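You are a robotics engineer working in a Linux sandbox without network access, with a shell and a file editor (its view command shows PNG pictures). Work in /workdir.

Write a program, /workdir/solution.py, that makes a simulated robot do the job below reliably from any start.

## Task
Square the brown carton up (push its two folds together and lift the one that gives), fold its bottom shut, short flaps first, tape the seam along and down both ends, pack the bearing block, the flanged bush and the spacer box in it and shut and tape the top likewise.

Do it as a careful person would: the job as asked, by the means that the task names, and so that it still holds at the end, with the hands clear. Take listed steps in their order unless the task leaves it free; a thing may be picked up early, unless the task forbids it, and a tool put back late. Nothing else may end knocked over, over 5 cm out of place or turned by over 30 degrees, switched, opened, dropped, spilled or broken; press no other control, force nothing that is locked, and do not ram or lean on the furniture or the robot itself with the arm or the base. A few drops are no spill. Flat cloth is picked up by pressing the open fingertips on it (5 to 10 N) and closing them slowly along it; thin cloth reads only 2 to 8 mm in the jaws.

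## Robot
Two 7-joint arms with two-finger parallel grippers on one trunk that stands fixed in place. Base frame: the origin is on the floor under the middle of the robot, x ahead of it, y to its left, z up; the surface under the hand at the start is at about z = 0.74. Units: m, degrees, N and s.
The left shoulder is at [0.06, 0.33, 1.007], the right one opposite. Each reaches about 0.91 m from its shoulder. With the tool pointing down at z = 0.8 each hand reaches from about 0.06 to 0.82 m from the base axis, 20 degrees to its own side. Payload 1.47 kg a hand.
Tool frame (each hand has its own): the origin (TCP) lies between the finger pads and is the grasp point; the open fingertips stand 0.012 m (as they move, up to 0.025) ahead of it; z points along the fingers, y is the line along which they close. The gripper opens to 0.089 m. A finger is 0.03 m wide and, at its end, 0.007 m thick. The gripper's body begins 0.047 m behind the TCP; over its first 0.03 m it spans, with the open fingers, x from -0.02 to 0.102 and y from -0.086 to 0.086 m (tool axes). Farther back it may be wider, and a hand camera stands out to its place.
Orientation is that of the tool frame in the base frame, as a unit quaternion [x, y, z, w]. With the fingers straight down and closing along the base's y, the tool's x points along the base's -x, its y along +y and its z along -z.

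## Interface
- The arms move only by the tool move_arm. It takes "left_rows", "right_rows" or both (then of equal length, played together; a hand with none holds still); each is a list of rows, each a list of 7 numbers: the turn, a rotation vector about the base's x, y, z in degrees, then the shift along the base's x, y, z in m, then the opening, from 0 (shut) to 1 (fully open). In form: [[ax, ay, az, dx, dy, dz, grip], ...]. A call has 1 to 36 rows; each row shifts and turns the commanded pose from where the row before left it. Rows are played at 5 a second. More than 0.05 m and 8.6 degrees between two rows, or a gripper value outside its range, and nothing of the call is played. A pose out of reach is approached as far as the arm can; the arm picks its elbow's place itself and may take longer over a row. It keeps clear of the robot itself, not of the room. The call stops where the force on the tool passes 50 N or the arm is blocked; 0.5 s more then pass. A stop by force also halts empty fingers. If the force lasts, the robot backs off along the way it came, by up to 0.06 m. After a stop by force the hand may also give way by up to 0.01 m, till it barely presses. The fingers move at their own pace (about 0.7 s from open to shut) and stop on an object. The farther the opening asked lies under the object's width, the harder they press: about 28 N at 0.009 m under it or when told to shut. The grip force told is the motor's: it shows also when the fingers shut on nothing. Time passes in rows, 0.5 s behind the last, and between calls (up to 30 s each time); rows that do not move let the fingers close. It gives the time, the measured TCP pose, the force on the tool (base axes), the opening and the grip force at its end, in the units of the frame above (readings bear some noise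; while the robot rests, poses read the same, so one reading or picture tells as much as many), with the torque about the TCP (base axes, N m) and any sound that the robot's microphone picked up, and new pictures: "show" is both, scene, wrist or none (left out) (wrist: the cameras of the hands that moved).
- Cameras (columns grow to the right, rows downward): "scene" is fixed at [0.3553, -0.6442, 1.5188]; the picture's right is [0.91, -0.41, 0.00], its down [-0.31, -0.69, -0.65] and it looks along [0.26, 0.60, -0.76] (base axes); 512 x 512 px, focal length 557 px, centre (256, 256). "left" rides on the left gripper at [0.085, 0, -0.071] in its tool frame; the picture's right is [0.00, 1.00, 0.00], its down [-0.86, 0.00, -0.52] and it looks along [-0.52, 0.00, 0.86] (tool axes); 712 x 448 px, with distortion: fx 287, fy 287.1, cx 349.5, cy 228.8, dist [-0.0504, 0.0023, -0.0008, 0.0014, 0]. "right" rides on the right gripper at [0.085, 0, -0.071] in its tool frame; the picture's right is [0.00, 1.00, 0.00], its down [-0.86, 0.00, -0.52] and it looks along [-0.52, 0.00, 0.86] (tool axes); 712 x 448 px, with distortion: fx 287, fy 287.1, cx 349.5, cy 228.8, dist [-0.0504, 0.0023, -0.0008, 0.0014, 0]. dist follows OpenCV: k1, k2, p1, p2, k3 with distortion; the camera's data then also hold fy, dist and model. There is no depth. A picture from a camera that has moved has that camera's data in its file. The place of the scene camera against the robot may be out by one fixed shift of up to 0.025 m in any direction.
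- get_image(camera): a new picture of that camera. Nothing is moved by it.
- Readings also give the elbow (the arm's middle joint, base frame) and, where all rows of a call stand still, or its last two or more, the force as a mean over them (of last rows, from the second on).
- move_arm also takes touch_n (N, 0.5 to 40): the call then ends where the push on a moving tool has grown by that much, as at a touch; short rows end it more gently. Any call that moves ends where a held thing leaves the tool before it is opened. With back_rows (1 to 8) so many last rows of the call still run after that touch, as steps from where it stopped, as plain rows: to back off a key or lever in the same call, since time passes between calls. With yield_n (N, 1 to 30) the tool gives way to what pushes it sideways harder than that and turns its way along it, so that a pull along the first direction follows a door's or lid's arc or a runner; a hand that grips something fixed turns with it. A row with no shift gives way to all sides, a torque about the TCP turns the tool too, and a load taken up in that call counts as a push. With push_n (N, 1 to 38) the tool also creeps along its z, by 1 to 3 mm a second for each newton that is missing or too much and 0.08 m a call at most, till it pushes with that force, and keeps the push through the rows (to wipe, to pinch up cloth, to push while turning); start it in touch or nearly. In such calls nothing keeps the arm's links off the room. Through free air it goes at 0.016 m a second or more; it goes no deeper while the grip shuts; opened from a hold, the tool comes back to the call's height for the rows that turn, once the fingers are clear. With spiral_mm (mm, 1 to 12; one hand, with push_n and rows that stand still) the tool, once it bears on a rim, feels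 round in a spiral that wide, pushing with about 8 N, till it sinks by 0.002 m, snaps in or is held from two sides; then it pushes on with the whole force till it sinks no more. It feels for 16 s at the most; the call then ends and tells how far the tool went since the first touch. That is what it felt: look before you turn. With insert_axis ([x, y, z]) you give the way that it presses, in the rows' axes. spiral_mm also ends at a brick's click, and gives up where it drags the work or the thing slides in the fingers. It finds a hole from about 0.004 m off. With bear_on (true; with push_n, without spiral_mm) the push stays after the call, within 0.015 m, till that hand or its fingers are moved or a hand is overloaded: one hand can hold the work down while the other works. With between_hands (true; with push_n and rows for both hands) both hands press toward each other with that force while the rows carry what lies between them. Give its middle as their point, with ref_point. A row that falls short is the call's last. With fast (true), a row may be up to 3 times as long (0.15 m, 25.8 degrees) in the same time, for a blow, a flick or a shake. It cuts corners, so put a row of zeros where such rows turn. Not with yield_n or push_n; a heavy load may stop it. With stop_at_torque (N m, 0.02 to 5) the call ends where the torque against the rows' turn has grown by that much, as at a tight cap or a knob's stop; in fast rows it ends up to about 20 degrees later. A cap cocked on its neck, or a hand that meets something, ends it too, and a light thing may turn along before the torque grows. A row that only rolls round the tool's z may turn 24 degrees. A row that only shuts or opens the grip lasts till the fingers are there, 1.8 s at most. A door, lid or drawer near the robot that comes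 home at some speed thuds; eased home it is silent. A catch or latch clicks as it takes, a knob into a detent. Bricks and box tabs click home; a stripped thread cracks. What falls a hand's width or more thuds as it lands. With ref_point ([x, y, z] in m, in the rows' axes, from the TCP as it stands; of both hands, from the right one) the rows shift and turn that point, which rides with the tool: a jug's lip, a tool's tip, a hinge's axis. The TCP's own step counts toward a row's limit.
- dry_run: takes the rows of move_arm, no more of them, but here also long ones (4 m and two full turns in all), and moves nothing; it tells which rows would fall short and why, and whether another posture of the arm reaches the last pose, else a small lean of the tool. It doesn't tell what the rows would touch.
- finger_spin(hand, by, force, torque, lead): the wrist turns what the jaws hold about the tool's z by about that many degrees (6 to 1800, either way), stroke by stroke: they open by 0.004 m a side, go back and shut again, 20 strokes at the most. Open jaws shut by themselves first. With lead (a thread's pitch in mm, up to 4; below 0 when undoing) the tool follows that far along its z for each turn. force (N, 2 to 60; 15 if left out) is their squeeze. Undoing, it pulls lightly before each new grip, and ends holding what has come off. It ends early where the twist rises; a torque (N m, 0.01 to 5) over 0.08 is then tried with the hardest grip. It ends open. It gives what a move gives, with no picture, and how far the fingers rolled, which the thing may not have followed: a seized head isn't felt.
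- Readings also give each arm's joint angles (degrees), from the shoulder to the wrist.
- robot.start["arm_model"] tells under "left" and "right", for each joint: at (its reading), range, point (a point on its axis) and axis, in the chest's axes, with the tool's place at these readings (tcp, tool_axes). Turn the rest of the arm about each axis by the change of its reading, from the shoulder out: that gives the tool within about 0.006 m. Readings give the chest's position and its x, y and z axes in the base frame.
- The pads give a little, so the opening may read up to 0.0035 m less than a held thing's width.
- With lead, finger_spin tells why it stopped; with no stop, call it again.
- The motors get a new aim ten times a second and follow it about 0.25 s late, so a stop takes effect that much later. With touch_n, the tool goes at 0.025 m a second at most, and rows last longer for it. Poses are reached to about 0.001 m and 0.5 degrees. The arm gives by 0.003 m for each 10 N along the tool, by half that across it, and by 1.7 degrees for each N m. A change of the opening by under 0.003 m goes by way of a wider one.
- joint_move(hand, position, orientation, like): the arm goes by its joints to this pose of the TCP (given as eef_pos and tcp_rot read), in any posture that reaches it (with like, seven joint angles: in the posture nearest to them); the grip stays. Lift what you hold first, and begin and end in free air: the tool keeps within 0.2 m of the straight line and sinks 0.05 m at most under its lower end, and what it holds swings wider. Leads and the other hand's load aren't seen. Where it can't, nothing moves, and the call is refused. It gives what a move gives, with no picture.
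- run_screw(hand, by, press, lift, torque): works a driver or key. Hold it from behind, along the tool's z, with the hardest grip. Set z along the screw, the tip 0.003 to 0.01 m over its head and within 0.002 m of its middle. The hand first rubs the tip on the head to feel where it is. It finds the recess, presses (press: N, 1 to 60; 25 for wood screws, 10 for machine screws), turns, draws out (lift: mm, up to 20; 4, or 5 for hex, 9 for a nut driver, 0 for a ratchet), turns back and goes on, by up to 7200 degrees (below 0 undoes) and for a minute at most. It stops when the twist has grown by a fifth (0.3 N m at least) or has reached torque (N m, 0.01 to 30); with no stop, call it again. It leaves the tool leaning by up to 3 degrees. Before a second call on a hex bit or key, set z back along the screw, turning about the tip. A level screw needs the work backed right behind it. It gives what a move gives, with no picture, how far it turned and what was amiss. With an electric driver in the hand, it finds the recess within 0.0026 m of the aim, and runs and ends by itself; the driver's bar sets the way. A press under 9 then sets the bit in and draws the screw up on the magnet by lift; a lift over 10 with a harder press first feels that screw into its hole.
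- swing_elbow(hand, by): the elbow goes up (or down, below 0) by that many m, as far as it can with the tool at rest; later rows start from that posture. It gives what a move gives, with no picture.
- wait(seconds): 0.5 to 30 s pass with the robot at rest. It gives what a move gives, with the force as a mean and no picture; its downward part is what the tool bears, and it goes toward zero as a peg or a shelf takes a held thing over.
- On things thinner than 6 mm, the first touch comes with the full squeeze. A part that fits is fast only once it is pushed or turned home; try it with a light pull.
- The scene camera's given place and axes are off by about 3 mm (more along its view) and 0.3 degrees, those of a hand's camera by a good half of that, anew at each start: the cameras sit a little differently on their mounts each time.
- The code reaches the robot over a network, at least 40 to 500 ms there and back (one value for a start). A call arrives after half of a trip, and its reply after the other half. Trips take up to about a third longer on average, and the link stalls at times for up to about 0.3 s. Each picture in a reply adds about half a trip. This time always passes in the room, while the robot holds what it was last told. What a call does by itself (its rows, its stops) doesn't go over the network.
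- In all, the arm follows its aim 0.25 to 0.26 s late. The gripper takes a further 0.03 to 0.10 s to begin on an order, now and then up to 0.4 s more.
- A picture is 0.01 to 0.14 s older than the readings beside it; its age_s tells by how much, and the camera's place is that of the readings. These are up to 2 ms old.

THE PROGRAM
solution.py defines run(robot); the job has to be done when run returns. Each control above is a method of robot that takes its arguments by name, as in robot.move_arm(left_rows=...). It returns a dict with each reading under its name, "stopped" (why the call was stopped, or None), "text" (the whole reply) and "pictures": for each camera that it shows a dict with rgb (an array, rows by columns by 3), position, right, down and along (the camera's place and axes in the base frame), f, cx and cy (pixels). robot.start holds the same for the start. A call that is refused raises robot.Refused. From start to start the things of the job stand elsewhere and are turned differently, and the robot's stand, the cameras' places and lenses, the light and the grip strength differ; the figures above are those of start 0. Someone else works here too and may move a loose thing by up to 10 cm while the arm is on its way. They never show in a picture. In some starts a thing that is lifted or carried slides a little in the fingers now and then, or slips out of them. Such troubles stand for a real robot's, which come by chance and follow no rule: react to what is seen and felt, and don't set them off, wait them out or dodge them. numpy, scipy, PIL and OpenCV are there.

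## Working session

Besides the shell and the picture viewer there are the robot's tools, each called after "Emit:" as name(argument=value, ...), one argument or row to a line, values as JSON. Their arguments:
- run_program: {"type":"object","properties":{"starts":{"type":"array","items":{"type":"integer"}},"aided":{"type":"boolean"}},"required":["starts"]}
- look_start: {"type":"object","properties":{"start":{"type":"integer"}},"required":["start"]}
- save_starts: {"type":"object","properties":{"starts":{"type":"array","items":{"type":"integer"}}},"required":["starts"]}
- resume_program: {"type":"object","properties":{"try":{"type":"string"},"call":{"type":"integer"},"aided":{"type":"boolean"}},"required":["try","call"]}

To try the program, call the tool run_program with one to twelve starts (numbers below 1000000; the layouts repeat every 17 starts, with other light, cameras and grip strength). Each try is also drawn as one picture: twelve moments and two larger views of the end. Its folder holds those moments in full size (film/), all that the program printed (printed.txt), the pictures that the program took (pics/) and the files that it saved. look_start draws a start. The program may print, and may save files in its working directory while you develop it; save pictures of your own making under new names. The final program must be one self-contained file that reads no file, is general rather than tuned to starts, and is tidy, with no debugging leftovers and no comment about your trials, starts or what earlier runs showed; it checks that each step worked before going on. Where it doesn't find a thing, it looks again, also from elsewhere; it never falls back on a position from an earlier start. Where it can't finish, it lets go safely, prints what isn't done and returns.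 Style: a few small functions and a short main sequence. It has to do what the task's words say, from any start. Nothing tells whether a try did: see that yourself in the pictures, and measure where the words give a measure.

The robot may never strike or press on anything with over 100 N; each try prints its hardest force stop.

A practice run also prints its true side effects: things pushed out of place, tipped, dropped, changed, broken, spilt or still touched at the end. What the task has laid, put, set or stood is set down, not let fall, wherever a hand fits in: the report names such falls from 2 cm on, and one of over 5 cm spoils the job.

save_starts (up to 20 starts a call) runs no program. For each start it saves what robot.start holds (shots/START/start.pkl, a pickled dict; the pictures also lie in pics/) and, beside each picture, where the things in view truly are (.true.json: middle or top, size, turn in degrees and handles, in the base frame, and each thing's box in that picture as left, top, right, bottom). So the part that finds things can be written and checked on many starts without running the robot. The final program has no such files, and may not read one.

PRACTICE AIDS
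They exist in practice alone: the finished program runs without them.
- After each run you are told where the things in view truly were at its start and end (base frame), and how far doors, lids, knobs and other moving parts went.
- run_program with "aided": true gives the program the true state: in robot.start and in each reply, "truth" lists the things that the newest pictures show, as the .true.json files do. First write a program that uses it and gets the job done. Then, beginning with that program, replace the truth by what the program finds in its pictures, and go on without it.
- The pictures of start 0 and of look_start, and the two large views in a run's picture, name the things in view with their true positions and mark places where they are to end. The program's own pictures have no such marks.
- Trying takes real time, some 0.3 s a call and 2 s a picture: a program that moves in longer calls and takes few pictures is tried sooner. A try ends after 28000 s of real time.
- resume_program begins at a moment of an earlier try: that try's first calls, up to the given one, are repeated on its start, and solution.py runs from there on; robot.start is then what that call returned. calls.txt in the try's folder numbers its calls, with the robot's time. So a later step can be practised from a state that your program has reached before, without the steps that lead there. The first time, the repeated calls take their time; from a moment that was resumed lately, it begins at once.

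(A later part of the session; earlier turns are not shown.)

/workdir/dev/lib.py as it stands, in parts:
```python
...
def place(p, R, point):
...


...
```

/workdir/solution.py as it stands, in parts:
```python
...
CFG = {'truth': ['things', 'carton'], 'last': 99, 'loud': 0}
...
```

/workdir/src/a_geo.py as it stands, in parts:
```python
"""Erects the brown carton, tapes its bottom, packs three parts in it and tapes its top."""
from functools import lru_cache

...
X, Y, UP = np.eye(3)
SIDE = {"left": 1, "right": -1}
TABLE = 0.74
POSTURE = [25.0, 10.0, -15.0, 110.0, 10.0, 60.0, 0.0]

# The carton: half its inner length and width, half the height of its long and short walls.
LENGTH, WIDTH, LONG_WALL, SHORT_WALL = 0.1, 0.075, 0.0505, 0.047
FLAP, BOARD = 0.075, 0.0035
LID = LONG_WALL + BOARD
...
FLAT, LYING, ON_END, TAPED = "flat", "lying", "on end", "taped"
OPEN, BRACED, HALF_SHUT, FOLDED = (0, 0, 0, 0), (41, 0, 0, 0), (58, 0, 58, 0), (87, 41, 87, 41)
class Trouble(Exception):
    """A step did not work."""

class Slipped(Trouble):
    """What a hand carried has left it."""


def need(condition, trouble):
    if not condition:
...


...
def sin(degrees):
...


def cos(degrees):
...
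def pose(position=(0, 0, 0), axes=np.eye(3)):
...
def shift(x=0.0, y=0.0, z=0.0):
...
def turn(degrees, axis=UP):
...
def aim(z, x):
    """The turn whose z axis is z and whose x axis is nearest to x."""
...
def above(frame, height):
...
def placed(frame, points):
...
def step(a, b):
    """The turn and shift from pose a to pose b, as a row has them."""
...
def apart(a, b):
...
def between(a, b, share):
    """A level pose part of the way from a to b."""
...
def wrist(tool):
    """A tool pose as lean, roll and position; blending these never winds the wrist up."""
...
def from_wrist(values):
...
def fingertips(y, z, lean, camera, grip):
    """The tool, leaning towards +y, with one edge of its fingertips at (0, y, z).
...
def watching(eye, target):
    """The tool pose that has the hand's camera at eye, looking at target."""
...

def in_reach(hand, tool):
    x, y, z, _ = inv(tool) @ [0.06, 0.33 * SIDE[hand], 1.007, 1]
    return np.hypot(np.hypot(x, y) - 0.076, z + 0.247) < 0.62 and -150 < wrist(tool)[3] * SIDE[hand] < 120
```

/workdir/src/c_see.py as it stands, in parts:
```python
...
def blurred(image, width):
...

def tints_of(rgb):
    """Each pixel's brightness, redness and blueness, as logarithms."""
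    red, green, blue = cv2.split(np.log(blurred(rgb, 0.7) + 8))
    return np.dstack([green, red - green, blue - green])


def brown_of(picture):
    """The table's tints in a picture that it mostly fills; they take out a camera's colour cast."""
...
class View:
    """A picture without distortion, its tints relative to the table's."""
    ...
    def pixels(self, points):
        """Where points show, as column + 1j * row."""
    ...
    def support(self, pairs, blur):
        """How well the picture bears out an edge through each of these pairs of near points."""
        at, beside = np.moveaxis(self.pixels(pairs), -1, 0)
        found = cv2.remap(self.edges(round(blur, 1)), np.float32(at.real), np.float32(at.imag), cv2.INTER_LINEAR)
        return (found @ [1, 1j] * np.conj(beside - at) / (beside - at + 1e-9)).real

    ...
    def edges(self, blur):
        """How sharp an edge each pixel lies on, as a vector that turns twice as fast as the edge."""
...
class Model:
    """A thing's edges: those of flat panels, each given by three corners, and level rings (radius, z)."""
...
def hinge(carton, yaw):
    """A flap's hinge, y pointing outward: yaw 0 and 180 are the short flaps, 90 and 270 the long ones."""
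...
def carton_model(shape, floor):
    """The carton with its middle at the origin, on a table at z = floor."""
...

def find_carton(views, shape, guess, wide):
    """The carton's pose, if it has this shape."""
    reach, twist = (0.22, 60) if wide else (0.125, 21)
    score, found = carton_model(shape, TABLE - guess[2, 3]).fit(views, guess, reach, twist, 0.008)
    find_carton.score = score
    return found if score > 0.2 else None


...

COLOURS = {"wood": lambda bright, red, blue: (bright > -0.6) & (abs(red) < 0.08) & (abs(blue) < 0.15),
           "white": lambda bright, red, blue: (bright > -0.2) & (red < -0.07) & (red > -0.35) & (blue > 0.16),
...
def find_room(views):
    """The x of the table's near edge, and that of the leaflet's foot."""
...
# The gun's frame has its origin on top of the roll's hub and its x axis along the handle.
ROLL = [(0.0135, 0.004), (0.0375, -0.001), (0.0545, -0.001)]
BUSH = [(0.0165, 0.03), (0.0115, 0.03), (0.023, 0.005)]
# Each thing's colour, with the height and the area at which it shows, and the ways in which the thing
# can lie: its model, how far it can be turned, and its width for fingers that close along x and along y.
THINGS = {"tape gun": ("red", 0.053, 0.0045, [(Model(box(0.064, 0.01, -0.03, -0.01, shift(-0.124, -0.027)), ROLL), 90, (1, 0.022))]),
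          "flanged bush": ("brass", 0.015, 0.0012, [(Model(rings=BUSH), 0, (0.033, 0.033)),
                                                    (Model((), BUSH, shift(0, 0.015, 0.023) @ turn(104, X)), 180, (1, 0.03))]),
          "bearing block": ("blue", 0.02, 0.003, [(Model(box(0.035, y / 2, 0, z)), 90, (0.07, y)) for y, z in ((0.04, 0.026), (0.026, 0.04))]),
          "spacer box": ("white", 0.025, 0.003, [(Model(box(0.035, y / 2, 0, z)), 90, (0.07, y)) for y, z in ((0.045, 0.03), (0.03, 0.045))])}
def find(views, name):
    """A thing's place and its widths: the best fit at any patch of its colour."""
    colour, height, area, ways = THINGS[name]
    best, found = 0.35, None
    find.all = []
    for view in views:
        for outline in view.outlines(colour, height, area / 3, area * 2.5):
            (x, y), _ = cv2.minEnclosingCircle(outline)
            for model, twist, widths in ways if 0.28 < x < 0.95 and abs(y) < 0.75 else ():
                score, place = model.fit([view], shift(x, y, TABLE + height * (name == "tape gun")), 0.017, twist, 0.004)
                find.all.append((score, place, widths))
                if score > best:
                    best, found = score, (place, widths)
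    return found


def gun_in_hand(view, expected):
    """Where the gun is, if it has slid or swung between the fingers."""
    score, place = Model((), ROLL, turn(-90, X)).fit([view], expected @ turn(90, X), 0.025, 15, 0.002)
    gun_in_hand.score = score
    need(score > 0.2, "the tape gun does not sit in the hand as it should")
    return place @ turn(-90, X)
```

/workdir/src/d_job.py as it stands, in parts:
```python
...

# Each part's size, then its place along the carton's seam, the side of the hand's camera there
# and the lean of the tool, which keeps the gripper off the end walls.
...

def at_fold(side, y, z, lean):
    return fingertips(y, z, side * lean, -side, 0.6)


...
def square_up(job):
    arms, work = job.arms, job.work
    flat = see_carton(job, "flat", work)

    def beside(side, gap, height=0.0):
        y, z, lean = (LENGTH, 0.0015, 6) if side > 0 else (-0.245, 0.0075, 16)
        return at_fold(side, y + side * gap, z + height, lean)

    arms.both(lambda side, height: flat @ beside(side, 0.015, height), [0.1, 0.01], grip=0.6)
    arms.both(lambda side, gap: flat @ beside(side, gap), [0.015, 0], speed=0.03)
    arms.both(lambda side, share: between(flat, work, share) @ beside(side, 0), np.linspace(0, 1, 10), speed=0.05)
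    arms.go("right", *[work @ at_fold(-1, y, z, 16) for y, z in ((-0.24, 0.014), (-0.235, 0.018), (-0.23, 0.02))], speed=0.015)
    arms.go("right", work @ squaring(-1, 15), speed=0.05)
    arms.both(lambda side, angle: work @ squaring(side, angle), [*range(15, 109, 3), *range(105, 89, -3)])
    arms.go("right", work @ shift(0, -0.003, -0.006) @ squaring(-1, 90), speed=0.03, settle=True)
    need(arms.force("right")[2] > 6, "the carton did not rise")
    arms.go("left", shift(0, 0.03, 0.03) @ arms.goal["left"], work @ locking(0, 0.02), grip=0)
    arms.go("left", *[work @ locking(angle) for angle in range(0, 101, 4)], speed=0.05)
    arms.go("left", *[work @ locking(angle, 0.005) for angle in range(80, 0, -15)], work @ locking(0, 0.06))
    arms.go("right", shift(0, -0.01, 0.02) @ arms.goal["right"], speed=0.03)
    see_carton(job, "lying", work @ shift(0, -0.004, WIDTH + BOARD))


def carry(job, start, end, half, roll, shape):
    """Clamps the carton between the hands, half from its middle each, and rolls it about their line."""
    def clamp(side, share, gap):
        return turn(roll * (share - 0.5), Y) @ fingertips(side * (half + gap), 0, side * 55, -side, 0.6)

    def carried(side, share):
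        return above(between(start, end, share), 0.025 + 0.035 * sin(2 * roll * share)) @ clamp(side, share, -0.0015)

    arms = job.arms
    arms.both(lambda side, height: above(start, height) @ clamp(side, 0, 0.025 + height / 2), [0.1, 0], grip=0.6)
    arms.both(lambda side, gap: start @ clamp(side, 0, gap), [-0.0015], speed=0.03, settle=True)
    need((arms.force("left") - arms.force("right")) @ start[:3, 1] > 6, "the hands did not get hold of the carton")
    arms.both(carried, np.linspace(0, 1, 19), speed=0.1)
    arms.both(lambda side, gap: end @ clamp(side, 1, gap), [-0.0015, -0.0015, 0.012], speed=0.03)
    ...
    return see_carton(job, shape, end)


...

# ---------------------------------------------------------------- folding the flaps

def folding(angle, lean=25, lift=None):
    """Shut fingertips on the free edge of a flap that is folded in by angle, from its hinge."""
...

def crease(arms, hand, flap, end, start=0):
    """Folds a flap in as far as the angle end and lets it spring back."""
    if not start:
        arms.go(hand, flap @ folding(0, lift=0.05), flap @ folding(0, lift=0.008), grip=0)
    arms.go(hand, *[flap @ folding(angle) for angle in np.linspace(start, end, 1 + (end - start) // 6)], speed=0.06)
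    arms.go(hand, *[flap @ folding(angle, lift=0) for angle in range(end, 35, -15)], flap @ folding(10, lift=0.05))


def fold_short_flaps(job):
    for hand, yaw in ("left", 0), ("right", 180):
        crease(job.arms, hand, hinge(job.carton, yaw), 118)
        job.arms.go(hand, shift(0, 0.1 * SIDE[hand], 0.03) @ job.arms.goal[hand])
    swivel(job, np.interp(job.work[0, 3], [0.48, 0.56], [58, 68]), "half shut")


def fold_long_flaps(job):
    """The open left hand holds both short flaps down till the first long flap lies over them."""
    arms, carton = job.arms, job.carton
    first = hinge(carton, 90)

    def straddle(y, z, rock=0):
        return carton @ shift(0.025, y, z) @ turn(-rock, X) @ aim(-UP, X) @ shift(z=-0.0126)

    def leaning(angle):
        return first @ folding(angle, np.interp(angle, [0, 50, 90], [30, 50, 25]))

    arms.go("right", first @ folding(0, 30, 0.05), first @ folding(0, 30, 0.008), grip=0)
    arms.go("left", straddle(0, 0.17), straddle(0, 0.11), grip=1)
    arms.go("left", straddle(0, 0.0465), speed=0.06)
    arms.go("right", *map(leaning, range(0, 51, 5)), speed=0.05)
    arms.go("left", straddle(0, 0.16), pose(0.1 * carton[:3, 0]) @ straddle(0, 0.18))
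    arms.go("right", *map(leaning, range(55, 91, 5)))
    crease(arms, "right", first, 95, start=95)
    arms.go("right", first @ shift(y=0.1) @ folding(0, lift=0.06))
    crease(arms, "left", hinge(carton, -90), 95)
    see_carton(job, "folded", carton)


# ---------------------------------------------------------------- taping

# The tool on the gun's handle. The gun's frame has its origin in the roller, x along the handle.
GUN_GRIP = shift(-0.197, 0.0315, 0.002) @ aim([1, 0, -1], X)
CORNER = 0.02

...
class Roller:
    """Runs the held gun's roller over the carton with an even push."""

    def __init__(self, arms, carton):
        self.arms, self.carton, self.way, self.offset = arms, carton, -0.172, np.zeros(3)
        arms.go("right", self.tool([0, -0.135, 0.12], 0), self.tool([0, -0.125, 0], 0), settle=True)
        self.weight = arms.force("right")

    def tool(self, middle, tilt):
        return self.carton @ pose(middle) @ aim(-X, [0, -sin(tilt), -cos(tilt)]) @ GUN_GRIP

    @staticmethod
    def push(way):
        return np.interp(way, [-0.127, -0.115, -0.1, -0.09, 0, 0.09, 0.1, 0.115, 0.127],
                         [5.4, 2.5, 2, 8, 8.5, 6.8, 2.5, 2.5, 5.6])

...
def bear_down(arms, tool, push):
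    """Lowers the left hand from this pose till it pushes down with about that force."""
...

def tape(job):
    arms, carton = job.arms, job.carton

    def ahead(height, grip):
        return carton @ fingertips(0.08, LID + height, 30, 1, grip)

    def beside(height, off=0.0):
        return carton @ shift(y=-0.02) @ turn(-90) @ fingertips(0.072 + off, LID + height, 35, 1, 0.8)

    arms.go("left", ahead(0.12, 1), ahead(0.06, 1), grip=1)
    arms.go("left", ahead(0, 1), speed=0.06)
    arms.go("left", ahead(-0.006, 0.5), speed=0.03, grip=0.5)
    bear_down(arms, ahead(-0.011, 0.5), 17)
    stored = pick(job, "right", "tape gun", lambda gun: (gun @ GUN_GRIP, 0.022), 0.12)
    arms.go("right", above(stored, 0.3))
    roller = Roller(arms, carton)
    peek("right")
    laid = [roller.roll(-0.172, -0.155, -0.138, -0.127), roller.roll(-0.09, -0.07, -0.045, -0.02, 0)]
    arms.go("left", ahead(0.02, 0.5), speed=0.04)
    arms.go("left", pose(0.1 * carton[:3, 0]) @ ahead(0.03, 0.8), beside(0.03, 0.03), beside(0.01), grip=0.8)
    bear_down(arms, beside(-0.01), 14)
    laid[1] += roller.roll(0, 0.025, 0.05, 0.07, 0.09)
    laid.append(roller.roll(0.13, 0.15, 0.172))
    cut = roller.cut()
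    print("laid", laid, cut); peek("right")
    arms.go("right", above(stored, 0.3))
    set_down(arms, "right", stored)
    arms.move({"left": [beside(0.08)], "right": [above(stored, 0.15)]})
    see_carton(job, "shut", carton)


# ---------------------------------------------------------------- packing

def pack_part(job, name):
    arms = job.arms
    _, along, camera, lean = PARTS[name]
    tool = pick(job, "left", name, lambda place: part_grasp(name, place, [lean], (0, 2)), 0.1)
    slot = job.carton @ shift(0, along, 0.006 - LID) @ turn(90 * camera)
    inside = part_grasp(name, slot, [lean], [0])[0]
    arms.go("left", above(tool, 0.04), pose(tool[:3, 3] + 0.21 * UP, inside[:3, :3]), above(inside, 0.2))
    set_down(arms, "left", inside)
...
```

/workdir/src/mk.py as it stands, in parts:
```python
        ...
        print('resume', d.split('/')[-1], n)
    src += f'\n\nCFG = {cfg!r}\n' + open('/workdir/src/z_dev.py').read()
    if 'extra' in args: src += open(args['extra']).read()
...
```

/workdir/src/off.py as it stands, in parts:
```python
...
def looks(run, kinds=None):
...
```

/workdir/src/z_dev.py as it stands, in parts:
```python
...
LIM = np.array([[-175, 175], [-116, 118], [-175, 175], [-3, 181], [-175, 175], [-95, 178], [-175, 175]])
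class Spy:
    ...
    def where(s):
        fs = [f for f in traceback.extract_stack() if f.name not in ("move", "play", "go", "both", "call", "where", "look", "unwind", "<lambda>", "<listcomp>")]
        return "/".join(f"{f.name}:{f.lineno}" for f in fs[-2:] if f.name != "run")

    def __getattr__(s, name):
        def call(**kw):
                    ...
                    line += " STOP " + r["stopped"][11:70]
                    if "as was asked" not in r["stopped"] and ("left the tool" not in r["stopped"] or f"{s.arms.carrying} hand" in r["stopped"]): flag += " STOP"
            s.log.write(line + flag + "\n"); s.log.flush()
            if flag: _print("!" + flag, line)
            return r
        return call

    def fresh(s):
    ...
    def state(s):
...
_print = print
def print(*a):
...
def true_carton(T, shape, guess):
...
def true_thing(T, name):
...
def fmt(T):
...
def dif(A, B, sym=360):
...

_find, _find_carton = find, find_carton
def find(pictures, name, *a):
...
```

```bash
cd /workdir/src && python3 - <<'E'
s=open('c_see.py').read()
a=s.index("def find_carton"); b=s.index("COLOURS = ")
s=s[:a]+'''def tape_shows(views, carton):
    """Whether the lid is redder all along its seam than beside it."""
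    seam = placed(carton, np.array([[[x, y, LID] for y in np.linspace(-0.085, 0.085, 7)] for x in (0, -0.05, 0.05)]))
    redness = np.array([sample(blurred(view.tints[..., 1], 1.5), view.pixels(seam)) for view in views])
    return (redness[:, 0] - redness[:, 1:].max(1)).max(0).min() > 0.07


def find_carton(views, shape, guess, wide):
    """The carton's pose, if it has this shape."""
    reach, twist = (0.22, 60) if wide else (0.125, 21)
    score, found = carton_model(shape, TABLE - guess[2, 3]).fit(views, guess, reach, twist, 0.008)
    return found if score > 0.21 and (shape != TAPED or tape_shows(views, found)) else None


'''+s[b:]
s=s.replace("        found = cv2.remap(self.edges(round(blur, 1)), np.float32(at.real), np.float32(at.imag), cv2.INTER_LINEAR)\n        return (found @ [1, 1j] *","        return (sample(self.edges(round(blur, 1)), at) @ [1, 1j] *")
s=s.replace("def tints_of(","def sample(image, pixels):\n    return cv2.remap(image, np.float32(pixels.real), np.float32(pixels.imag), cv2.INTER_LINEAR)\n\n\ndef tints_of(")
s=s.replace("    find.all = []\n","").replace("                find.all.append((score, place, widths))\n","").replace("    gun_in_hand.score = score\n","")
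open('c_see.py','w').write(s)

s=open('a_geo.py').read()
s=s.replace("POSTURE = [25.0, 10.0, -15.0, 110.0, 10.0, 60.0, 0.0]\n","ELBOW_UP, ELBOW_OUT = [25, 10, -15, 110, 10, 60, 0], [100, -65, -100, 130, -15, 20, -125]\n")
s=s.replace('''class Slipped(Trouble):
    """What a hand carried has left it."""


''','')
open('a_geo.py','w').write(s)
E
cat > b_arms.py <<'E'
# ---------------------------------------------------------------- moving

class Arms:
    """Moves the hands through poses and keeps the newest readings."""

    def __init__(self, robot):
        self.robot, self.reply, self.heard = robot, robot.start, []
        self.goal = {hand: self.at(hand) for hand in SIDE}
        self.grip = dict.fromkeys(SIDE, 1.0)
        self.brown = {}
        self.loads = {}  # for each hand that carries something, the tool pose that puts it back

    def at(self, hand):
        return pose(self.reply[hand + "_eef_pos"], Rotation.from_quat(self.reply[hand + "_tcp_rot"]).as_matrix())

    def force(self, hand):
        return np.array(self.reply.get(hand + "_mean force", self.reply[hand + "_force"]))

    def width(self, hand):
        return self.reply[hand + "_width"]

    def move(self, ways, speed=0.2, grip=None, settle=False, **options):
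        """Takes each hand in ways through its list of poses, the hands in step. Tells whether a touch ended it."""
        if grip is not None:
            self.grip.update(dict.fromkeys(ways, float(grip)))
        path, last = [], np.array([wrist(self.goal[hand]) for hand in ways])
        for poses in zip(*ways.values()):
            change = np.array([wrist(tool) for tool in poses]) - last
            count = max(max(norm(c[4:]) * 5 / speed, (norm(c[:3]) + abs(c[3])) / 8.5) for c in change)
            path += [[from_wrist(w) for w in last + change * share] for share in np.linspace(0, 1, int(count) + 2)[1:]]
            last = last + change
        path += path[-1:] * (3 if settle else 0)
        while path:
            count = len(path) if len(path) <= 36 else 32
            stopped = self.play(list(ways), path[:count], options)
            if "left the tool" in stopped:  # also told when fingers come off what they have pressed
                lost = [self.loads.pop(hand) for hand in list(self.loads) if hand + " hand" in stopped]
                need(not lost, "a thing slipped out of the fingers")
                count = int(stopped.split("row ")[1].split()[0]) - 1
                return self.move(dict(zip(ways, zip(*path[count:]))), speed, **options)
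            if stopped:
                need("as was asked" in stopped, stopped)
                return True
            path = path[count:]
        return False

    def play(self, hands, path, options):
        rows = {hand + "_rows": [] for hand in hands}
        for poses in path:
            for hand, tool in zip(hands, poses):
                rows[hand + "_rows"].append(step(self.goal[hand], tool).tolist() + [self.grip[hand]])
                self.goal[hand] = tool
        self.reply = self.robot.move_arm(**rows, **options)
        self.heard += self.reply["text"].partition("heard: ")[2].partition("\n")[0].split(", ")
        for hand in SIDE:
            fell_short = apart(self.goal[hand], self.at(hand)) > 0.006 + 0.001 * norm(self.force(hand))
            if fell_short or self.reply["stopped"]:
                self.goal[hand] = self.at(hand)
        return self.reply["stopped"] or ""

    def go(self, hand, *poses, **how):
        return self.move({hand: poses or [self.goal[hand]]}, **how)

    def both(self, place, values, **how):
        """Moves both hands through place(side, value) for each of the values."""
        return self.move({hand: [place(side, value) for value in values] for hand, side in SIDE.items()}, **how)

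    def reposture(self, hand, tool, posture=ELBOW_UP):
        """Goes to a pose in free air with the arm in about this posture."""
        self.reply = self.robot.joint_move(hand=hand, position=tool[:3, 3].tolist(), like=posture,
                                           orientation=Rotation.from_matrix(tool[:3, :3]).as_quat().tolist())
        self.goal[hand] = self.at(hand) if self.reply["stopped"] else tool
        need(not self.reply["stopped"], self.reply["stopped"])

    def set_down(self, hand, tool, start=0.03):
        """Lowers the hand's load by feel from this height over the tool pose, and lets go once it stands."""
        self.go(hand, above(tool, start), speed=0.15)
        self.go(hand, above(tool, -0.01), speed=0.02, touch_n=3)
        need(apart(self.at(hand), tool) < 0.045, "something is in the way")
        del self.loads[hand]
        self.go(hand, grip=min(1, (self.width(hand) + 0.011) / JAWS))

    def look(self, *hands):
        self.move({hand: [self.goal[hand]] for hand in hands})
        pictures = {hand: self.robot.get_image(camera=hand)["pictures"][hand] for hand in hands}
        return [View(picture, self.brown.setdefault(hand, brown_of(picture))) for hand, picture in pictures.items()]


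E
sed -i 's/^TABLE = 0.74$/TABLE, JAWS = 0.74, 0.089/' a_geo.py
python3 - <<'E'
s=open('d_job.py').read()
def sub(a,b,new):
    global s
    i=s.index(a); j=s.index(b,i) if b else len(s)
    s=s[:i]+new+s[j:]
sub("# Each part's size","def at_fold",'''# Each part's place along the carton's seam, the side of the hand's camera there
# and the lean of the tool, which keeps the gripper off the end walls.
PARTS = {"flanged bush": (0.0, -1, 13), "bearing block": (-0.058, 1, -20), "spacer box": (0.058, -1, -20)}


class Job:
    """The arms, the work place, and where and how each thing was last seen."""

    def __init__(self, robot):
        self.arms, self.seen, self.widths = Arms(robot), {}, {}
        self.work = self.carton = self.shape = self.gun_home = None

    def spot(self, views, name):
        found = find(views, name)
        if found:
            self.seen[name], self.widths[name] = found
        return bool(found)


def overview(side, x=0.5, y=0.25):
    return watching([x, side * y - 0.05, 1.2], [x + 0.06, side * y - 0.05, TABLE])


def locate(job, hand, name):
    """Looks for a thing from where the hand is, then from one high place after the other."""
    places = [(0.5, 0.3), (0.6, 0.45), (0.42, 0.5), (0.6, 0.2), (0.52, 0.1)]
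    while not job.spot(job.arms.look(hand), name):
        need(places, f"the {name} is not to be seen")
        job.arms.go(hand, overview(SIDE[hand], *places.pop(0)), grip=1)


def survey(job):
    for hand, side in SIDE.items():
        job.arms.reposture(hand, overview(side))
    views = job.arms.look(*SIDE)
    for name in THINGS:
        if not job.spot(views, name):
            locate(job, "left" if name in PARTS else "right", name)
    edge, foot = find_room(views)
    job.work = shift(min(foot - 0.19, max(0.56, edge + 0.125)), max(0.0, job.seen[GUN][1, 3] + 0.39), TABLE)


def see_carton(job, shape, expected):
    """Brings both hands up beside the work place and finds the carton, which must have this shape."""
    middle = job.work[:3, 3]
    for again, (x, y, z) in enumerate([(0, 0.27, 0.45), (0.05, 0.33, 0.49)]):
        rest = {hand: [watching(middle + [x, y * side, z], middle + [-0.04, 0, 0.08])] for hand, side in SIDE.items()}
        job.arms.move(rest, grip=1)
        for hand in SIDE:
            job.arms.reposture(hand, *rest[hand])
        found = find_carton(job.arms.look(*SIDE), shape, expected, again or shape == FLAT)
        if found is not None:
            job.carton, job.shape = found, shape
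            return
    raise Trouble("the carton does not look as it should")


def check_placed(job, shape, place):
    see_carton(job, shape, place)
    need(apart(job.carton, place) < 0.03 and abs(step(job.carton, place)[2]) < 7, "the carton did not follow the hand")


def pick(job, hand, name, grasp):
    """Grips a thing where a last look from just above finds it; grasp() gives the tool pose and the width."""
    arms = job.arms
    for _ in range(6):
        hover = above(grasp()[0], 0.11)
        arms.go(hand, above(hover, max(0, arms.goal[hand][2, 3] - hover[2, 3]) / 2), hover, grip=1)
        locate(job, hand, name)
        tool, width = grasp()
        if apart(arms.goal[hand], above(tool, 0.11)) > 0.025:
            continue
        opening = min(1, (width + 0.026) / JAWS)
        arms.go(hand, above(tool, 0.05), grip=opening)
        if not arms.go(hand, tool, touch_n=6):
            arms.go(hand, grip=0)
            if abs(arms.width(hand) - width) < 0.005:
                arms.loads[hand] = tool
                return tool
            arms.go(hand, grip=opening)
        arms.go(hand, above(tool, 0.11))
    raise Trouble(f"the {name} could not be gripped")


def on_part(place, lean):
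    return place @ shift(z=0.019 + 0.012 * abs(sin(lean))) @ aim([sin(lean), 0, -cos(lean)], X) @ shift(z=-0.014)


def part_grasp(job, name, leans, quarters):
    """The easiest tool pose that grips a part, and the part's width there."""
    for lean in leans:
        grips = [(on_part(job.seen[name] @ turn(90 * k), lean), job.widths[name][k % 2]) for k in quarters]
        grips = [(tool, width) for tool, width in grips if width < JAWS and in_reach(tool) and in_reach(above(tool, 0.11))]
        if grips:
            return min(grips, key=lambda grip: (grip[1], abs(wrist(grip[0])[3] + 15)))
    raise Trouble(f"the {name} is out of reach")


def park(job, name):
    """Sets a part down on a free spot to the left of the work place."""
    tool = pick(job, "left", name, lambda: part_grasp(job, name, (0, 15, 30, 45), range(4)))
    spots = [job.work @ shift(x, y) for x in np.arange(-0.06, 0.1, 0.02) for y in (0.36, 0.42, 0.48)]
    spot = min(spots, key=lambda spot: apart(spot, job.seen[name]) + sum(
        20 * max(0, 0.11 - apart(spot, job.seen[other])) for other in PARTS if other != name))
    across = pose(spot[:3, 3] - job.seen[name][:3, 3])
    job.arms.go("left", above(tool, 0.04), above(across @ tool, 0.04))
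    job.arms.set_down("left", across @ tool)
    job.seen[name] = across @ job.seen[name]
    job.arms.go("left", above(across @ tool, 0.11))


def make_room(job):
    for name in sorted(PARTS, key=lambda name: -job.seen[name][1, 3]):
        x, y, _ = step(job.work, job.seen[name])[3:]
        if y < 0.32 or x > 0.1:
            park(job, name)


# ---------------------------------------------------------------- erecting and turning the carton

def drag_flat(job):
    """Slides the flat carton to the work place under the open fingers."""
    see_carton(job, FLAT, job.work)
    arms, flat = job.arms, job.carton
    press = shift(0, -0.085, 0.0205) @ aim(-UP, X)
    arms.go("right", above(flat @ press, 0.1), above(flat @ press, 0.012))
    arms.go("right", flat @ press, speed=0.03)
    arms.go("right", *[between(flat, job.work, share) @ press for share in np.linspace(0, 1, 12)], speed=0.06)
    arms.go("right", above(job.work @ press, 0.05))
    check_placed(job, FLAT, job.work)


''')
s=s.replace('''    arms, work = job.arms, job.work
    flat = see_carton(job, "flat", work)
''','''    """Pushes the folds together, lifts the upper one and folds a short flap in to brace the carton."""
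    arms, work, flat = job.arms, job.work, job.carton
''').replace('see_carton(job, "lying",','see_carton(job, LYING,')
sub("def carry(","# ---------------------------------------------------------------- folding",'''def carry(job, yaw, roll, shape, height):
    """Clamps the carton between the hands, rolls it about their line and stands it on the work place.

    With yaw 0 the hands are on its short walls, with 90 on its long ones; height is that of its middle at the end.
    """
    arms, start, end = job.arms, job.carton @ turn(-yaw), above(job.work, height)

    def clamp(side, share, gap, lift=0.0):
        return (above(between(start, end, share), lift) @ turn(roll * (share - 0.5), Y)
                @ fingertips(side * ((WIDTH if yaw else LENGTH) + gap), 0, side * 55, -side, 0.6))

    for hand, side in SIDE.items():
        arms.reposture(hand, clamp(side, 0, 0.13, 0.2), ELBOW_OUT)
    arms.both(lambda side, lift: clamp(side, 0, 0.09, lift), [0.13], grip=0.6)
    need(not arms.both(lambda side, gap: clamp(side, 0, gap), [0.02], touch_n=10), "something is in the way")
    arms.both(lambda side, gap: clamp(side, 0, gap), [-0.0015], speed=0.03, settle=True)
    need((arms.force("left") - arms.force("right")) @ start[:3, 1] > 6, "the hands did not get hold of the carton")
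    arms.both(lambda side, share: clamp(side, share, -0.0015, 0.025 + 0.035 * sin(2 * roll * share)), np.linspace(0, 1, 19), speed=0.1)
    arms.both(lambda side, gap: clamp(side, 1, gap), [-0.0015, -0.0015, 0.012], speed=0.03)
    arms.both(lambda side, lift: clamp(side, 1, 0.04 + lift / 2, lift), [0, 0.1])
    see_carton(job, shape, end @ turn(yaw))


def swivel(job, for_taping):
    """Slides the standing carton round by a long flap, till its seam runs across or nearly ahead."""
    arms, start = job.arms, job.carton
    end = above(job.work, start[2, 3] - TABLE) @ turn(for_taping * np.interp(job.work[0, 3], [0.48, 0.56], [58, 68]))
    pinch = shift(-WIDTH - BOARD / 2, 0, LONG_WALL + 0.065) @ aim(-UP, -Y)
    arms.go("right", above(start @ pinch, 0.06), grip=0.4)
    need(not arms.go("right", start @ pinch, touch_n=8), "something is in the way")
    arms.go("right", grip=0)
    arms.go("right", *[between(start, end, share) @ pinch for share in np.linspace(0, 1, 18)])
    arms.go("right", grip=0.3)
    arms.go("right", above(end @ pinch, 0.07))
    check_placed(job, job.shape, end)


''')
sub("def crease(","# ---------------------------------------------------------------- taping",'''def crease(arms, hand, flap, end, start=0):
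    """Folds a flap in from the angle start to the angle end and lets it spring back."""
    if not start:
        arms.go(hand, flap @ folding(0, lift=0.05), flap @ folding(0, lift=0.008), grip=0)
    arms.go(hand, *[flap @ folding(angle) for angle in range(start, 91, 6)], speed=0.06, settle=True)
    need(arms.force(hand)[2] > 1, "a flap was not under the fingers")
    arms.go(hand, *[flap @ folding(angle) for angle in np.linspace(90, end, 5)], speed=0.06)
    arms.go(hand, *[flap @ folding(angle, lift=0) for angle in range(end, 35, -15)], flap @ folding(10, lift=0.05),
            flap @ shift(y=0.1) @ folding(0, lift=0.07))


def fold_short_flaps(job):
    for hand, yaw in ("left", 0), ("right", 180):
        crease(job.arms, hand, hinge(job.carton, yaw), 118)
    see_carton(job, HALF_SHUT, job.carton)


def fold_long_flaps(job):
    """The open left hand holds both short flaps down till the first long flap lies over them."""
    arms, carton = job.arms, job.carton
    first = hinge(carton, 90)

    def straddle(z, x=0.025):
        return carton @ shift(x, 0, z + 0.0126) @ aim(-UP, X)

    def leaning(angle):
        return first @ folding(angle, np.interp(angle, [0, 50, 90], [30, 50, 25]))

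    arms.go("right", first @ folding(0, 30, 0.05), first @ folding(0, 30, 0.008), grip=0)
    arms.go("left", straddle(0.17), straddle(0.135), grip=1)
    need(not arms.go("left", straddle(0.0465), touch_n=15), "something is in the way")
    arms.go("right", *map(leaning, range(0, 51, 5)), speed=0.05)
    arms.go("left", straddle(0.16), straddle(0.18, 0.125))
    arms.go("right", *map(leaning, range(55, 91, 5)))
    crease(arms, "right", first, 95, start=90)
    crease(arms, "left", hinge(carton, 270), 95)
    see_carton(job, FOLDED, carton)


''')
sub("# The tool on the gun's handle","CORNER =",'''GUN_GRIP = shift(-0.092, -0.027, -0.022) @ aim([1, 0, -1], X)
ROLLER = shift(0.103, -0.0585, -0.024)
''')
sub("    def __init__(self, arms, carton):","    @staticmethod",'''    def __init__(self, arms, carton):
        self.arms, self.carton, self.grip = arms, carton, inv(ROLLER) @ GUN_GRIP
        self.way, self.offset = -0.172, np.zeros(3)
        arms.go("right", self.tool([0, -0.13, 0.085], 0), self.tool([0, -0.125, 0], 0), settle=True)
        self.weight = arms.force("right")
        gun = gun_in_hand(*arms.look("right"), arms.at("right") @ inv(GUN_GRIP))
        self.grip = inv(gun @ ROLLER) @ arms.at("right")

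    def tool(self, middle, tilt):
        return self.carton @ pose(middle) @ aim(-X, [0, -sin(tilt), -cos(tilt)]) @ self.grip

''')
sub("def tape(job):",None,'''def tape(job):
    """The left hand holds the long flaps shut, first ahead of the gun and then beside it."""
    arms, carton = job.arms, job.carton

    def ahead(height, grip, x=0.0):
        return carton @ shift(x) @ fingertips(0.08, LID + height, 30, 1, grip)

    def beside(height, x=0.072):
        return carton @ shift(y=-0.02) @ turn(-90) @ fingertips(x, LID + height, 35, 1, 0.8)

    arms.go("left", ahead(0.12, 1), ahead(0.06, 1), grip=1)
    arms.go("left", ahead(0, 1), speed=0.06)
    arms.go("left", ahead(-0.006, 0.5), speed=0.03, grip=0.5)
    bear_down(arms, ahead(-0.011, 0.5), 17)
    tool = pick(job, "right", GUN, lambda: (job.seen[GUN] @ GUN_GRIP, job.widths[GUN][0]))
    job.gun_home = arms.loads["right"] = tool if job.gun_home is None else job.gun_home
    arms.go("right", above(tool, 0.3), speed=0.12)
    roller = Roller(arms, carton)
    up, along = roller.roll(-0.172, -0.155, -0.138, -0.127), roller.roll(-0.09, -0.07, -0.045, -0.02, 0)
    arms.go("left", ahead(0.02, 0.5), speed=0.04)
    arms.go("left", ahead(0.03, 0.8, 0.1), beside(0.03, 0.1), beside(0.01), grip=0.8)
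    bear_down(arms, beside(-0.01), 14)
    onward, down = roller.roll(0, 0.025, 0.05, 0.07, 0.09), roller.roll(0.13, 0.15, 0.172)
    cut = roller.cut()
    arms.go("right", above(job.gun_home, 0.3))
    arms.set_down("right", job.gun_home)
    arms.move({"left": [beside(0.08)], "right": [above(job.gun_home, 0.15)]})
    job.seen[GUN], job.gun_home = job.gun_home @ inv(GUN_GRIP), None
    see_carton(job, TAPED, carton)
    need(up and along and onward and down and cut, "the tape did not run off the roll all the way")


# ---------------------------------------------------------------- packing

def in_carton(job, name):
    x, y, _ = placed(inv(job.carton), job.seen[name][:3, 3])
    return abs(x) < WIDTH and abs(y) < LENGTH


def pack(job, name):
    arms, (along, camera, lean) = job.arms, PARTS[name]
    locate(job, "left", name)
    if not in_carton(job, name):
        tool = pick(job, "left", name, lambda: part_grasp(job, name, [lean], (0, 2)))
        slot = job.carton @ shift(0, along, 0.006 - LID) @ turn(90 * camera)
        inside = on_part(slot, lean)
        arms.go("left", above(tool, 0.04), pose(tool[:3, 3] + 0.22 * UP, inside[:3, :3]), above(inside, 0.21), speed=0.15)
        arms.set_down("left", inside, 0.19)
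        job.seen[name] = slot
        arms.go("left", above(inside, 0.2))
    see_carton(job, OPEN, job.carton)
    need(in_carton(job, name), f"the {name} is not in the carton")


# ---------------------------------------------------------------- the job

STEPS = [("find the things", survey),
         ("make room", make_room),
         ("bring the carton to the work place", drag_flat),
         ("square it up", square_up),
         ("stand it bottom up", carry, 0, 90, BRACED, LONG_WALL + FLAP),
         ("fold the short bottom flaps", fold_short_flaps),
         ("turn it for taping", swivel, True),
         ("fold the long bottom flaps", fold_long_flaps),
         ("tape the bottom", tape),
         ("set it straight", carry, 90, 0, TAPED, LONG_WALL + FLAP),
         ("tip it on its end", carry, 90, 90, ON_END, LENGTH + BOARD),
         ("stand it on its bottom", carry, 90, 90, OPEN, LID),
         ("turn it for packing", swivel, False),
         *[(f"pack the {name}", pack, name) for name in PARTS],
         ("fold the short top flaps", fold_short_flaps),
         ("turn it for taping again", swivel, True),
         ("fold the long top flaps", fold_long_flaps),
         ("tape the top", tape)]


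def let_go(arms):
    """Puts back what the hands carry and lifts them clear."""
    for hand in "right", "left":
        with suppress(Trouble, arms.robot.Refused):
            arms.go(hand, grip=0 if hand in arms.loads else max(0.3, arms.grip[hand]))
            arms.go(hand, above(arms.goal[hand], np.clip(1.1 - arms.goal[hand][2, 3], 0.05, 0.22)), speed=0.1)
            if hand in arms.loads:
                home = arms.loads[hand]
                arms.go(hand, above(home, 0.28))
                arms.set_down(hand, home, 0.06)
                arms.go(hand, above(home, 0.2))


def attempt(job, do, *arguments):
    """Tries a step up to five times, looking at the carton anew each time. Gives the trouble that remains."""
    for again in range(5):
        try:
            if again and job.shape:
                see_carton(job, job.shape, job.carton)
            do(job, *arguments)
            return None
        except (Trouble, job.arms.robot.Refused) as error:
            trouble = error
            let_go(job.arms)
    return trouble


def run(robot):
    job = Job(robot)
    for index, (_, *task) in enumerate(STEPS):
        trouble = attempt(job, *task)
        if trouble:
            print(f"Stopped: {trouble}. Not done:", "; ".join(name for name, *_ in STEPS[index:]))
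            return
    print("The carton is packed, shut and taped.")
''')
open('d_job.py','w').write(s)
s=open('c_see.py').read()
s=s.replace('(1, 0.022))','(0.022, 1))').replace('(1, 0.03))','(0.03, 1))').replace('(0.07, y))','(y, 0.07))').replace('close along x and along y','close along y and along x')
s=s.replace('"tape gun"','GUN').replace("ROLL = [",'GUN = "tape gun"\nROLL = [')
open('c_see.py','w').write(s)

s=open('z_dev.py').read()
s=s.replace('"look", "unwind",','"look", "reposture", "attempt", "traced",').replace('f"{s.arms.carrying} hand" in r["stopped"]','any(h + " hand" in r["stopped"] for h in s.arms.loads)')
s=s.replace('''            s.log.write(line + flag + "\\n"); s.log.flush()
            if flag: _print("!" + flag, line)
''','''            if "ERR" in flag and not r["stopped"]: flag += " TEXT " + repr([l for l in r["text"].split("\\n") if not l.startswith(("left_", "right_", "chest", "time"))])[:300]
            s.log.write(line + flag + "\\n"); s.log.flush()
            for p in (r.get("pictures") or {}).values(): p["n"] = s.n
''')
i=s.index("_find, _find_carton")
s=s[:i]+'''_find, _find_carton, _fit, _vinit, _gih, _roll = find, find_carton, Model.fit, View.__init__, gun_in_hand, Roller.roll
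SC = []
def log(*a): SPY.log.write(" ".join(map(str, a)).replace("np.float64", "") + "\\n"); SPY.log.flush()
def fit(*a):
    r = _fit(*a); SC.append(round(float(r[0]), 2)); return r
def vinit(self, picture, brown):
    _vinit(self, picture, brown); self.n = picture["n"]
def roll(self, *a):
    r = _roll(self, *a); log("  rolled", a[-1], "rips", r, "offset", (self.offset * 1000).round(1)); return r
Model.fit, View.__init__, Roller.roll = fit, vinit, roll
def gun_in_hand(view, e):
    g = _gih(view, e); log("  inhand", ((inv(e @ ROLLER) @ g @ ROLLER)[:3, 3] * 1000).round(1), step(e, g)[:3].round(1), SC[-1]); return g


def find(views, name):
    SC.clear()
    v = _find(views, name)
    t = true_thing(SPY.fresh(), name)
    SPY.looks.append(dict(kind=name, n=SPY.n, ns=[w.n for w in views], truth=SPY.fresh(), got=v))
    log("  see", SPY.n, name, "true", fmt(t), "vis", fmt(v and v[0]), v and v[1], dif(t, v and v[0], 180), sorted(SC)[::-1][:3])
    return v


def find_carton(views, shape, guess, wide):
    v = _find_carton(views, shape, guess, wide)
    try:
        t, extra = true_carton(SPY.fresh(), shape, guess)
    except Exception:
        t, extra = None, ""
    SPY.looks.append(dict(kind="carton", shape=shape, guess=guess, n=SPY.n, ns=[w.n for w in views], truth=SPY.fresh(), true=t, got=v))
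    log(f"  carton {SPY.n} {shape}: score {SC[-1]} off plan {dif(guess, v)}", f"err {dif(t, v)} {extra} {SPY.state()}" if t is not None else "")
    return v


def peek(*cams):
    for cam in cams:
        SPY.get_image(camera=cam)
    print("  peek", SPY.n, SPY.state())


def run(robot):
    global SPY
    SPY = Spy(robot)
    if "state" in CFG:
        job, arms = Job.__new__(Job), Arms.__new__(Arms)
        job.__dict__, arms.__dict__ = pickle.loads(base64.b64decode(CFG["state"]))
        job.arms, arms.robot = arms, SPY
    else:
        job = Job(SPY)
    SPY.arms = job.arms
    states = {}
    def keep(i):
        a = {k: v for k, v in job.arms.__dict__.items() if k != "robot"}
        a["reply"] = {k: v for k, v in a["reply"].items() if k not in ("pictures", "truth")}
        states[i] = (SPY.n, pickle.dumps(({k: v for k, v in job.__dict__.items() if k != "arms"}, a)))
    def traced(job, do, *a):
        try:
            do(job, *a)
        except (Trouble, robot.Refused) as e:
            print("TROUBLE", SPY.n, STEPS[i][0], repr(e)[:160], [f"{f.name}:{f.lineno}" for f in traceback.extract_tb(e.__traceback__)][1:3])
            raise
    try:
        for i in range(CFG.get("first", 0), min(len(STEPS), CFG.get("last", 99) + 1)):
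            keep(i)
            log(f"S{i} {STEPS[i][0]} call {SPY.n} t={SPY.t:.0f}" + (f" work {fmt(job.work)}" if i == 1 else ""))
            e = attempt(job, traced, *STEPS[i][1:])
            if e:
                print("GAVE UP", i, STEPS[i][0], e); break
        else:
            keep(i + 1)
            print(f"DONE call {SPY.n} t={SPY.t:.0f}")
    except Exception:
        print(traceback.format_exc()[-900:])
    pickle.dump(states, open("states.pkl", "wb")); pickle.dump(SPY.looks, open("looks.pkl", "wb"))
'''
open('z_dev.py','w').write(s)
E
cat > ../dev/sm.sh <<'E'
#!/bin/bash
# sm.sh RUN : flags and scores of each try
for d in /workdir/runs/$1*; do f=$d/log.txt
echo "== $(basename $d) $(grep -o 'work ([^)]*)' $f) minscore $(grep '  carton' $f | grep -o 'score [0-9.]*' | sort | head -2 | cut -c7- | xargs) rips $(grep rolled $f | awk '{print $4}' | xargs) $(grep -h inhand $f | sed 's/\] \[.*\]/]/' | xargs) LIM $(grep -c LIM $f)"
grep -h "ERR\|FORCE\|SOUND\| STOP$\|vis None\|plan n/a" $f | sed 's/ J=[^ ]*//g; s/ move_//' | cut -c1-${2:-230} | head -${3:-6}
done
E
chmod +x ../dev/sm.sh; ./mk.py; python3 -m pyflakes prog.py 2>&1 | head
```

```text
1041 lines; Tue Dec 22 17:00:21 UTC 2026
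python3.13: No module named pyflakes
```

```bash
cd /workdir/src && python3 - <<'E'
s=open('a_geo.py').read()
s=s.replace("from functools import","from contextlib import suppress\nfrom functools import")
i=s.index("def in_reach")
s=s[:i]+'''def in_reach(tool):
    """Whether the left hand can take this pose."""
    x, y, z = placed(inv(tool), np.array([0.06, 0.33, 1.007]))
    return np.hypot(np.hypot(x, y) - 0.076, z + 0.247) < 0.62 and -150 < wrist(tool)[3] < 120


'''
open('a_geo.py','w').write(s)
E
cat > chk.py <<'E'
import ast,builtins,sys
t=ast.parse(open('/workdir/src/prog.py').read())
d=set(dir(builtins)); used=set()
for n in ast.walk(t):
    if isinstance(n,(ast.FunctionDef,ast.ClassDef)): d.add(n.name)
    elif isinstance(n,ast.arg): d.add(n.arg)
    elif isinstance(n,ast.alias): d.add(n.asname or n.name)
    elif isinstance(n,ast.ExceptHandler) and n.name: d.add(n.name)
    elif isinstance(n,ast.Name): (used if isinstance(n.ctx,ast.Load) else d).add(n.id)
    elif isinstance(n,ast.Attribute): used.add('.'+n.attr)
print('undefined',[u for u in used-d if u[0]!='.'],'unused',[x for x in d-set(dir(builtins))-used if '.'+x not in used])
E
./mk.py; python3 chk.py
```

```text
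1043 lines; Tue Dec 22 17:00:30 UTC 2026
undefined [] unused ['_', '__init__', 'run']
```

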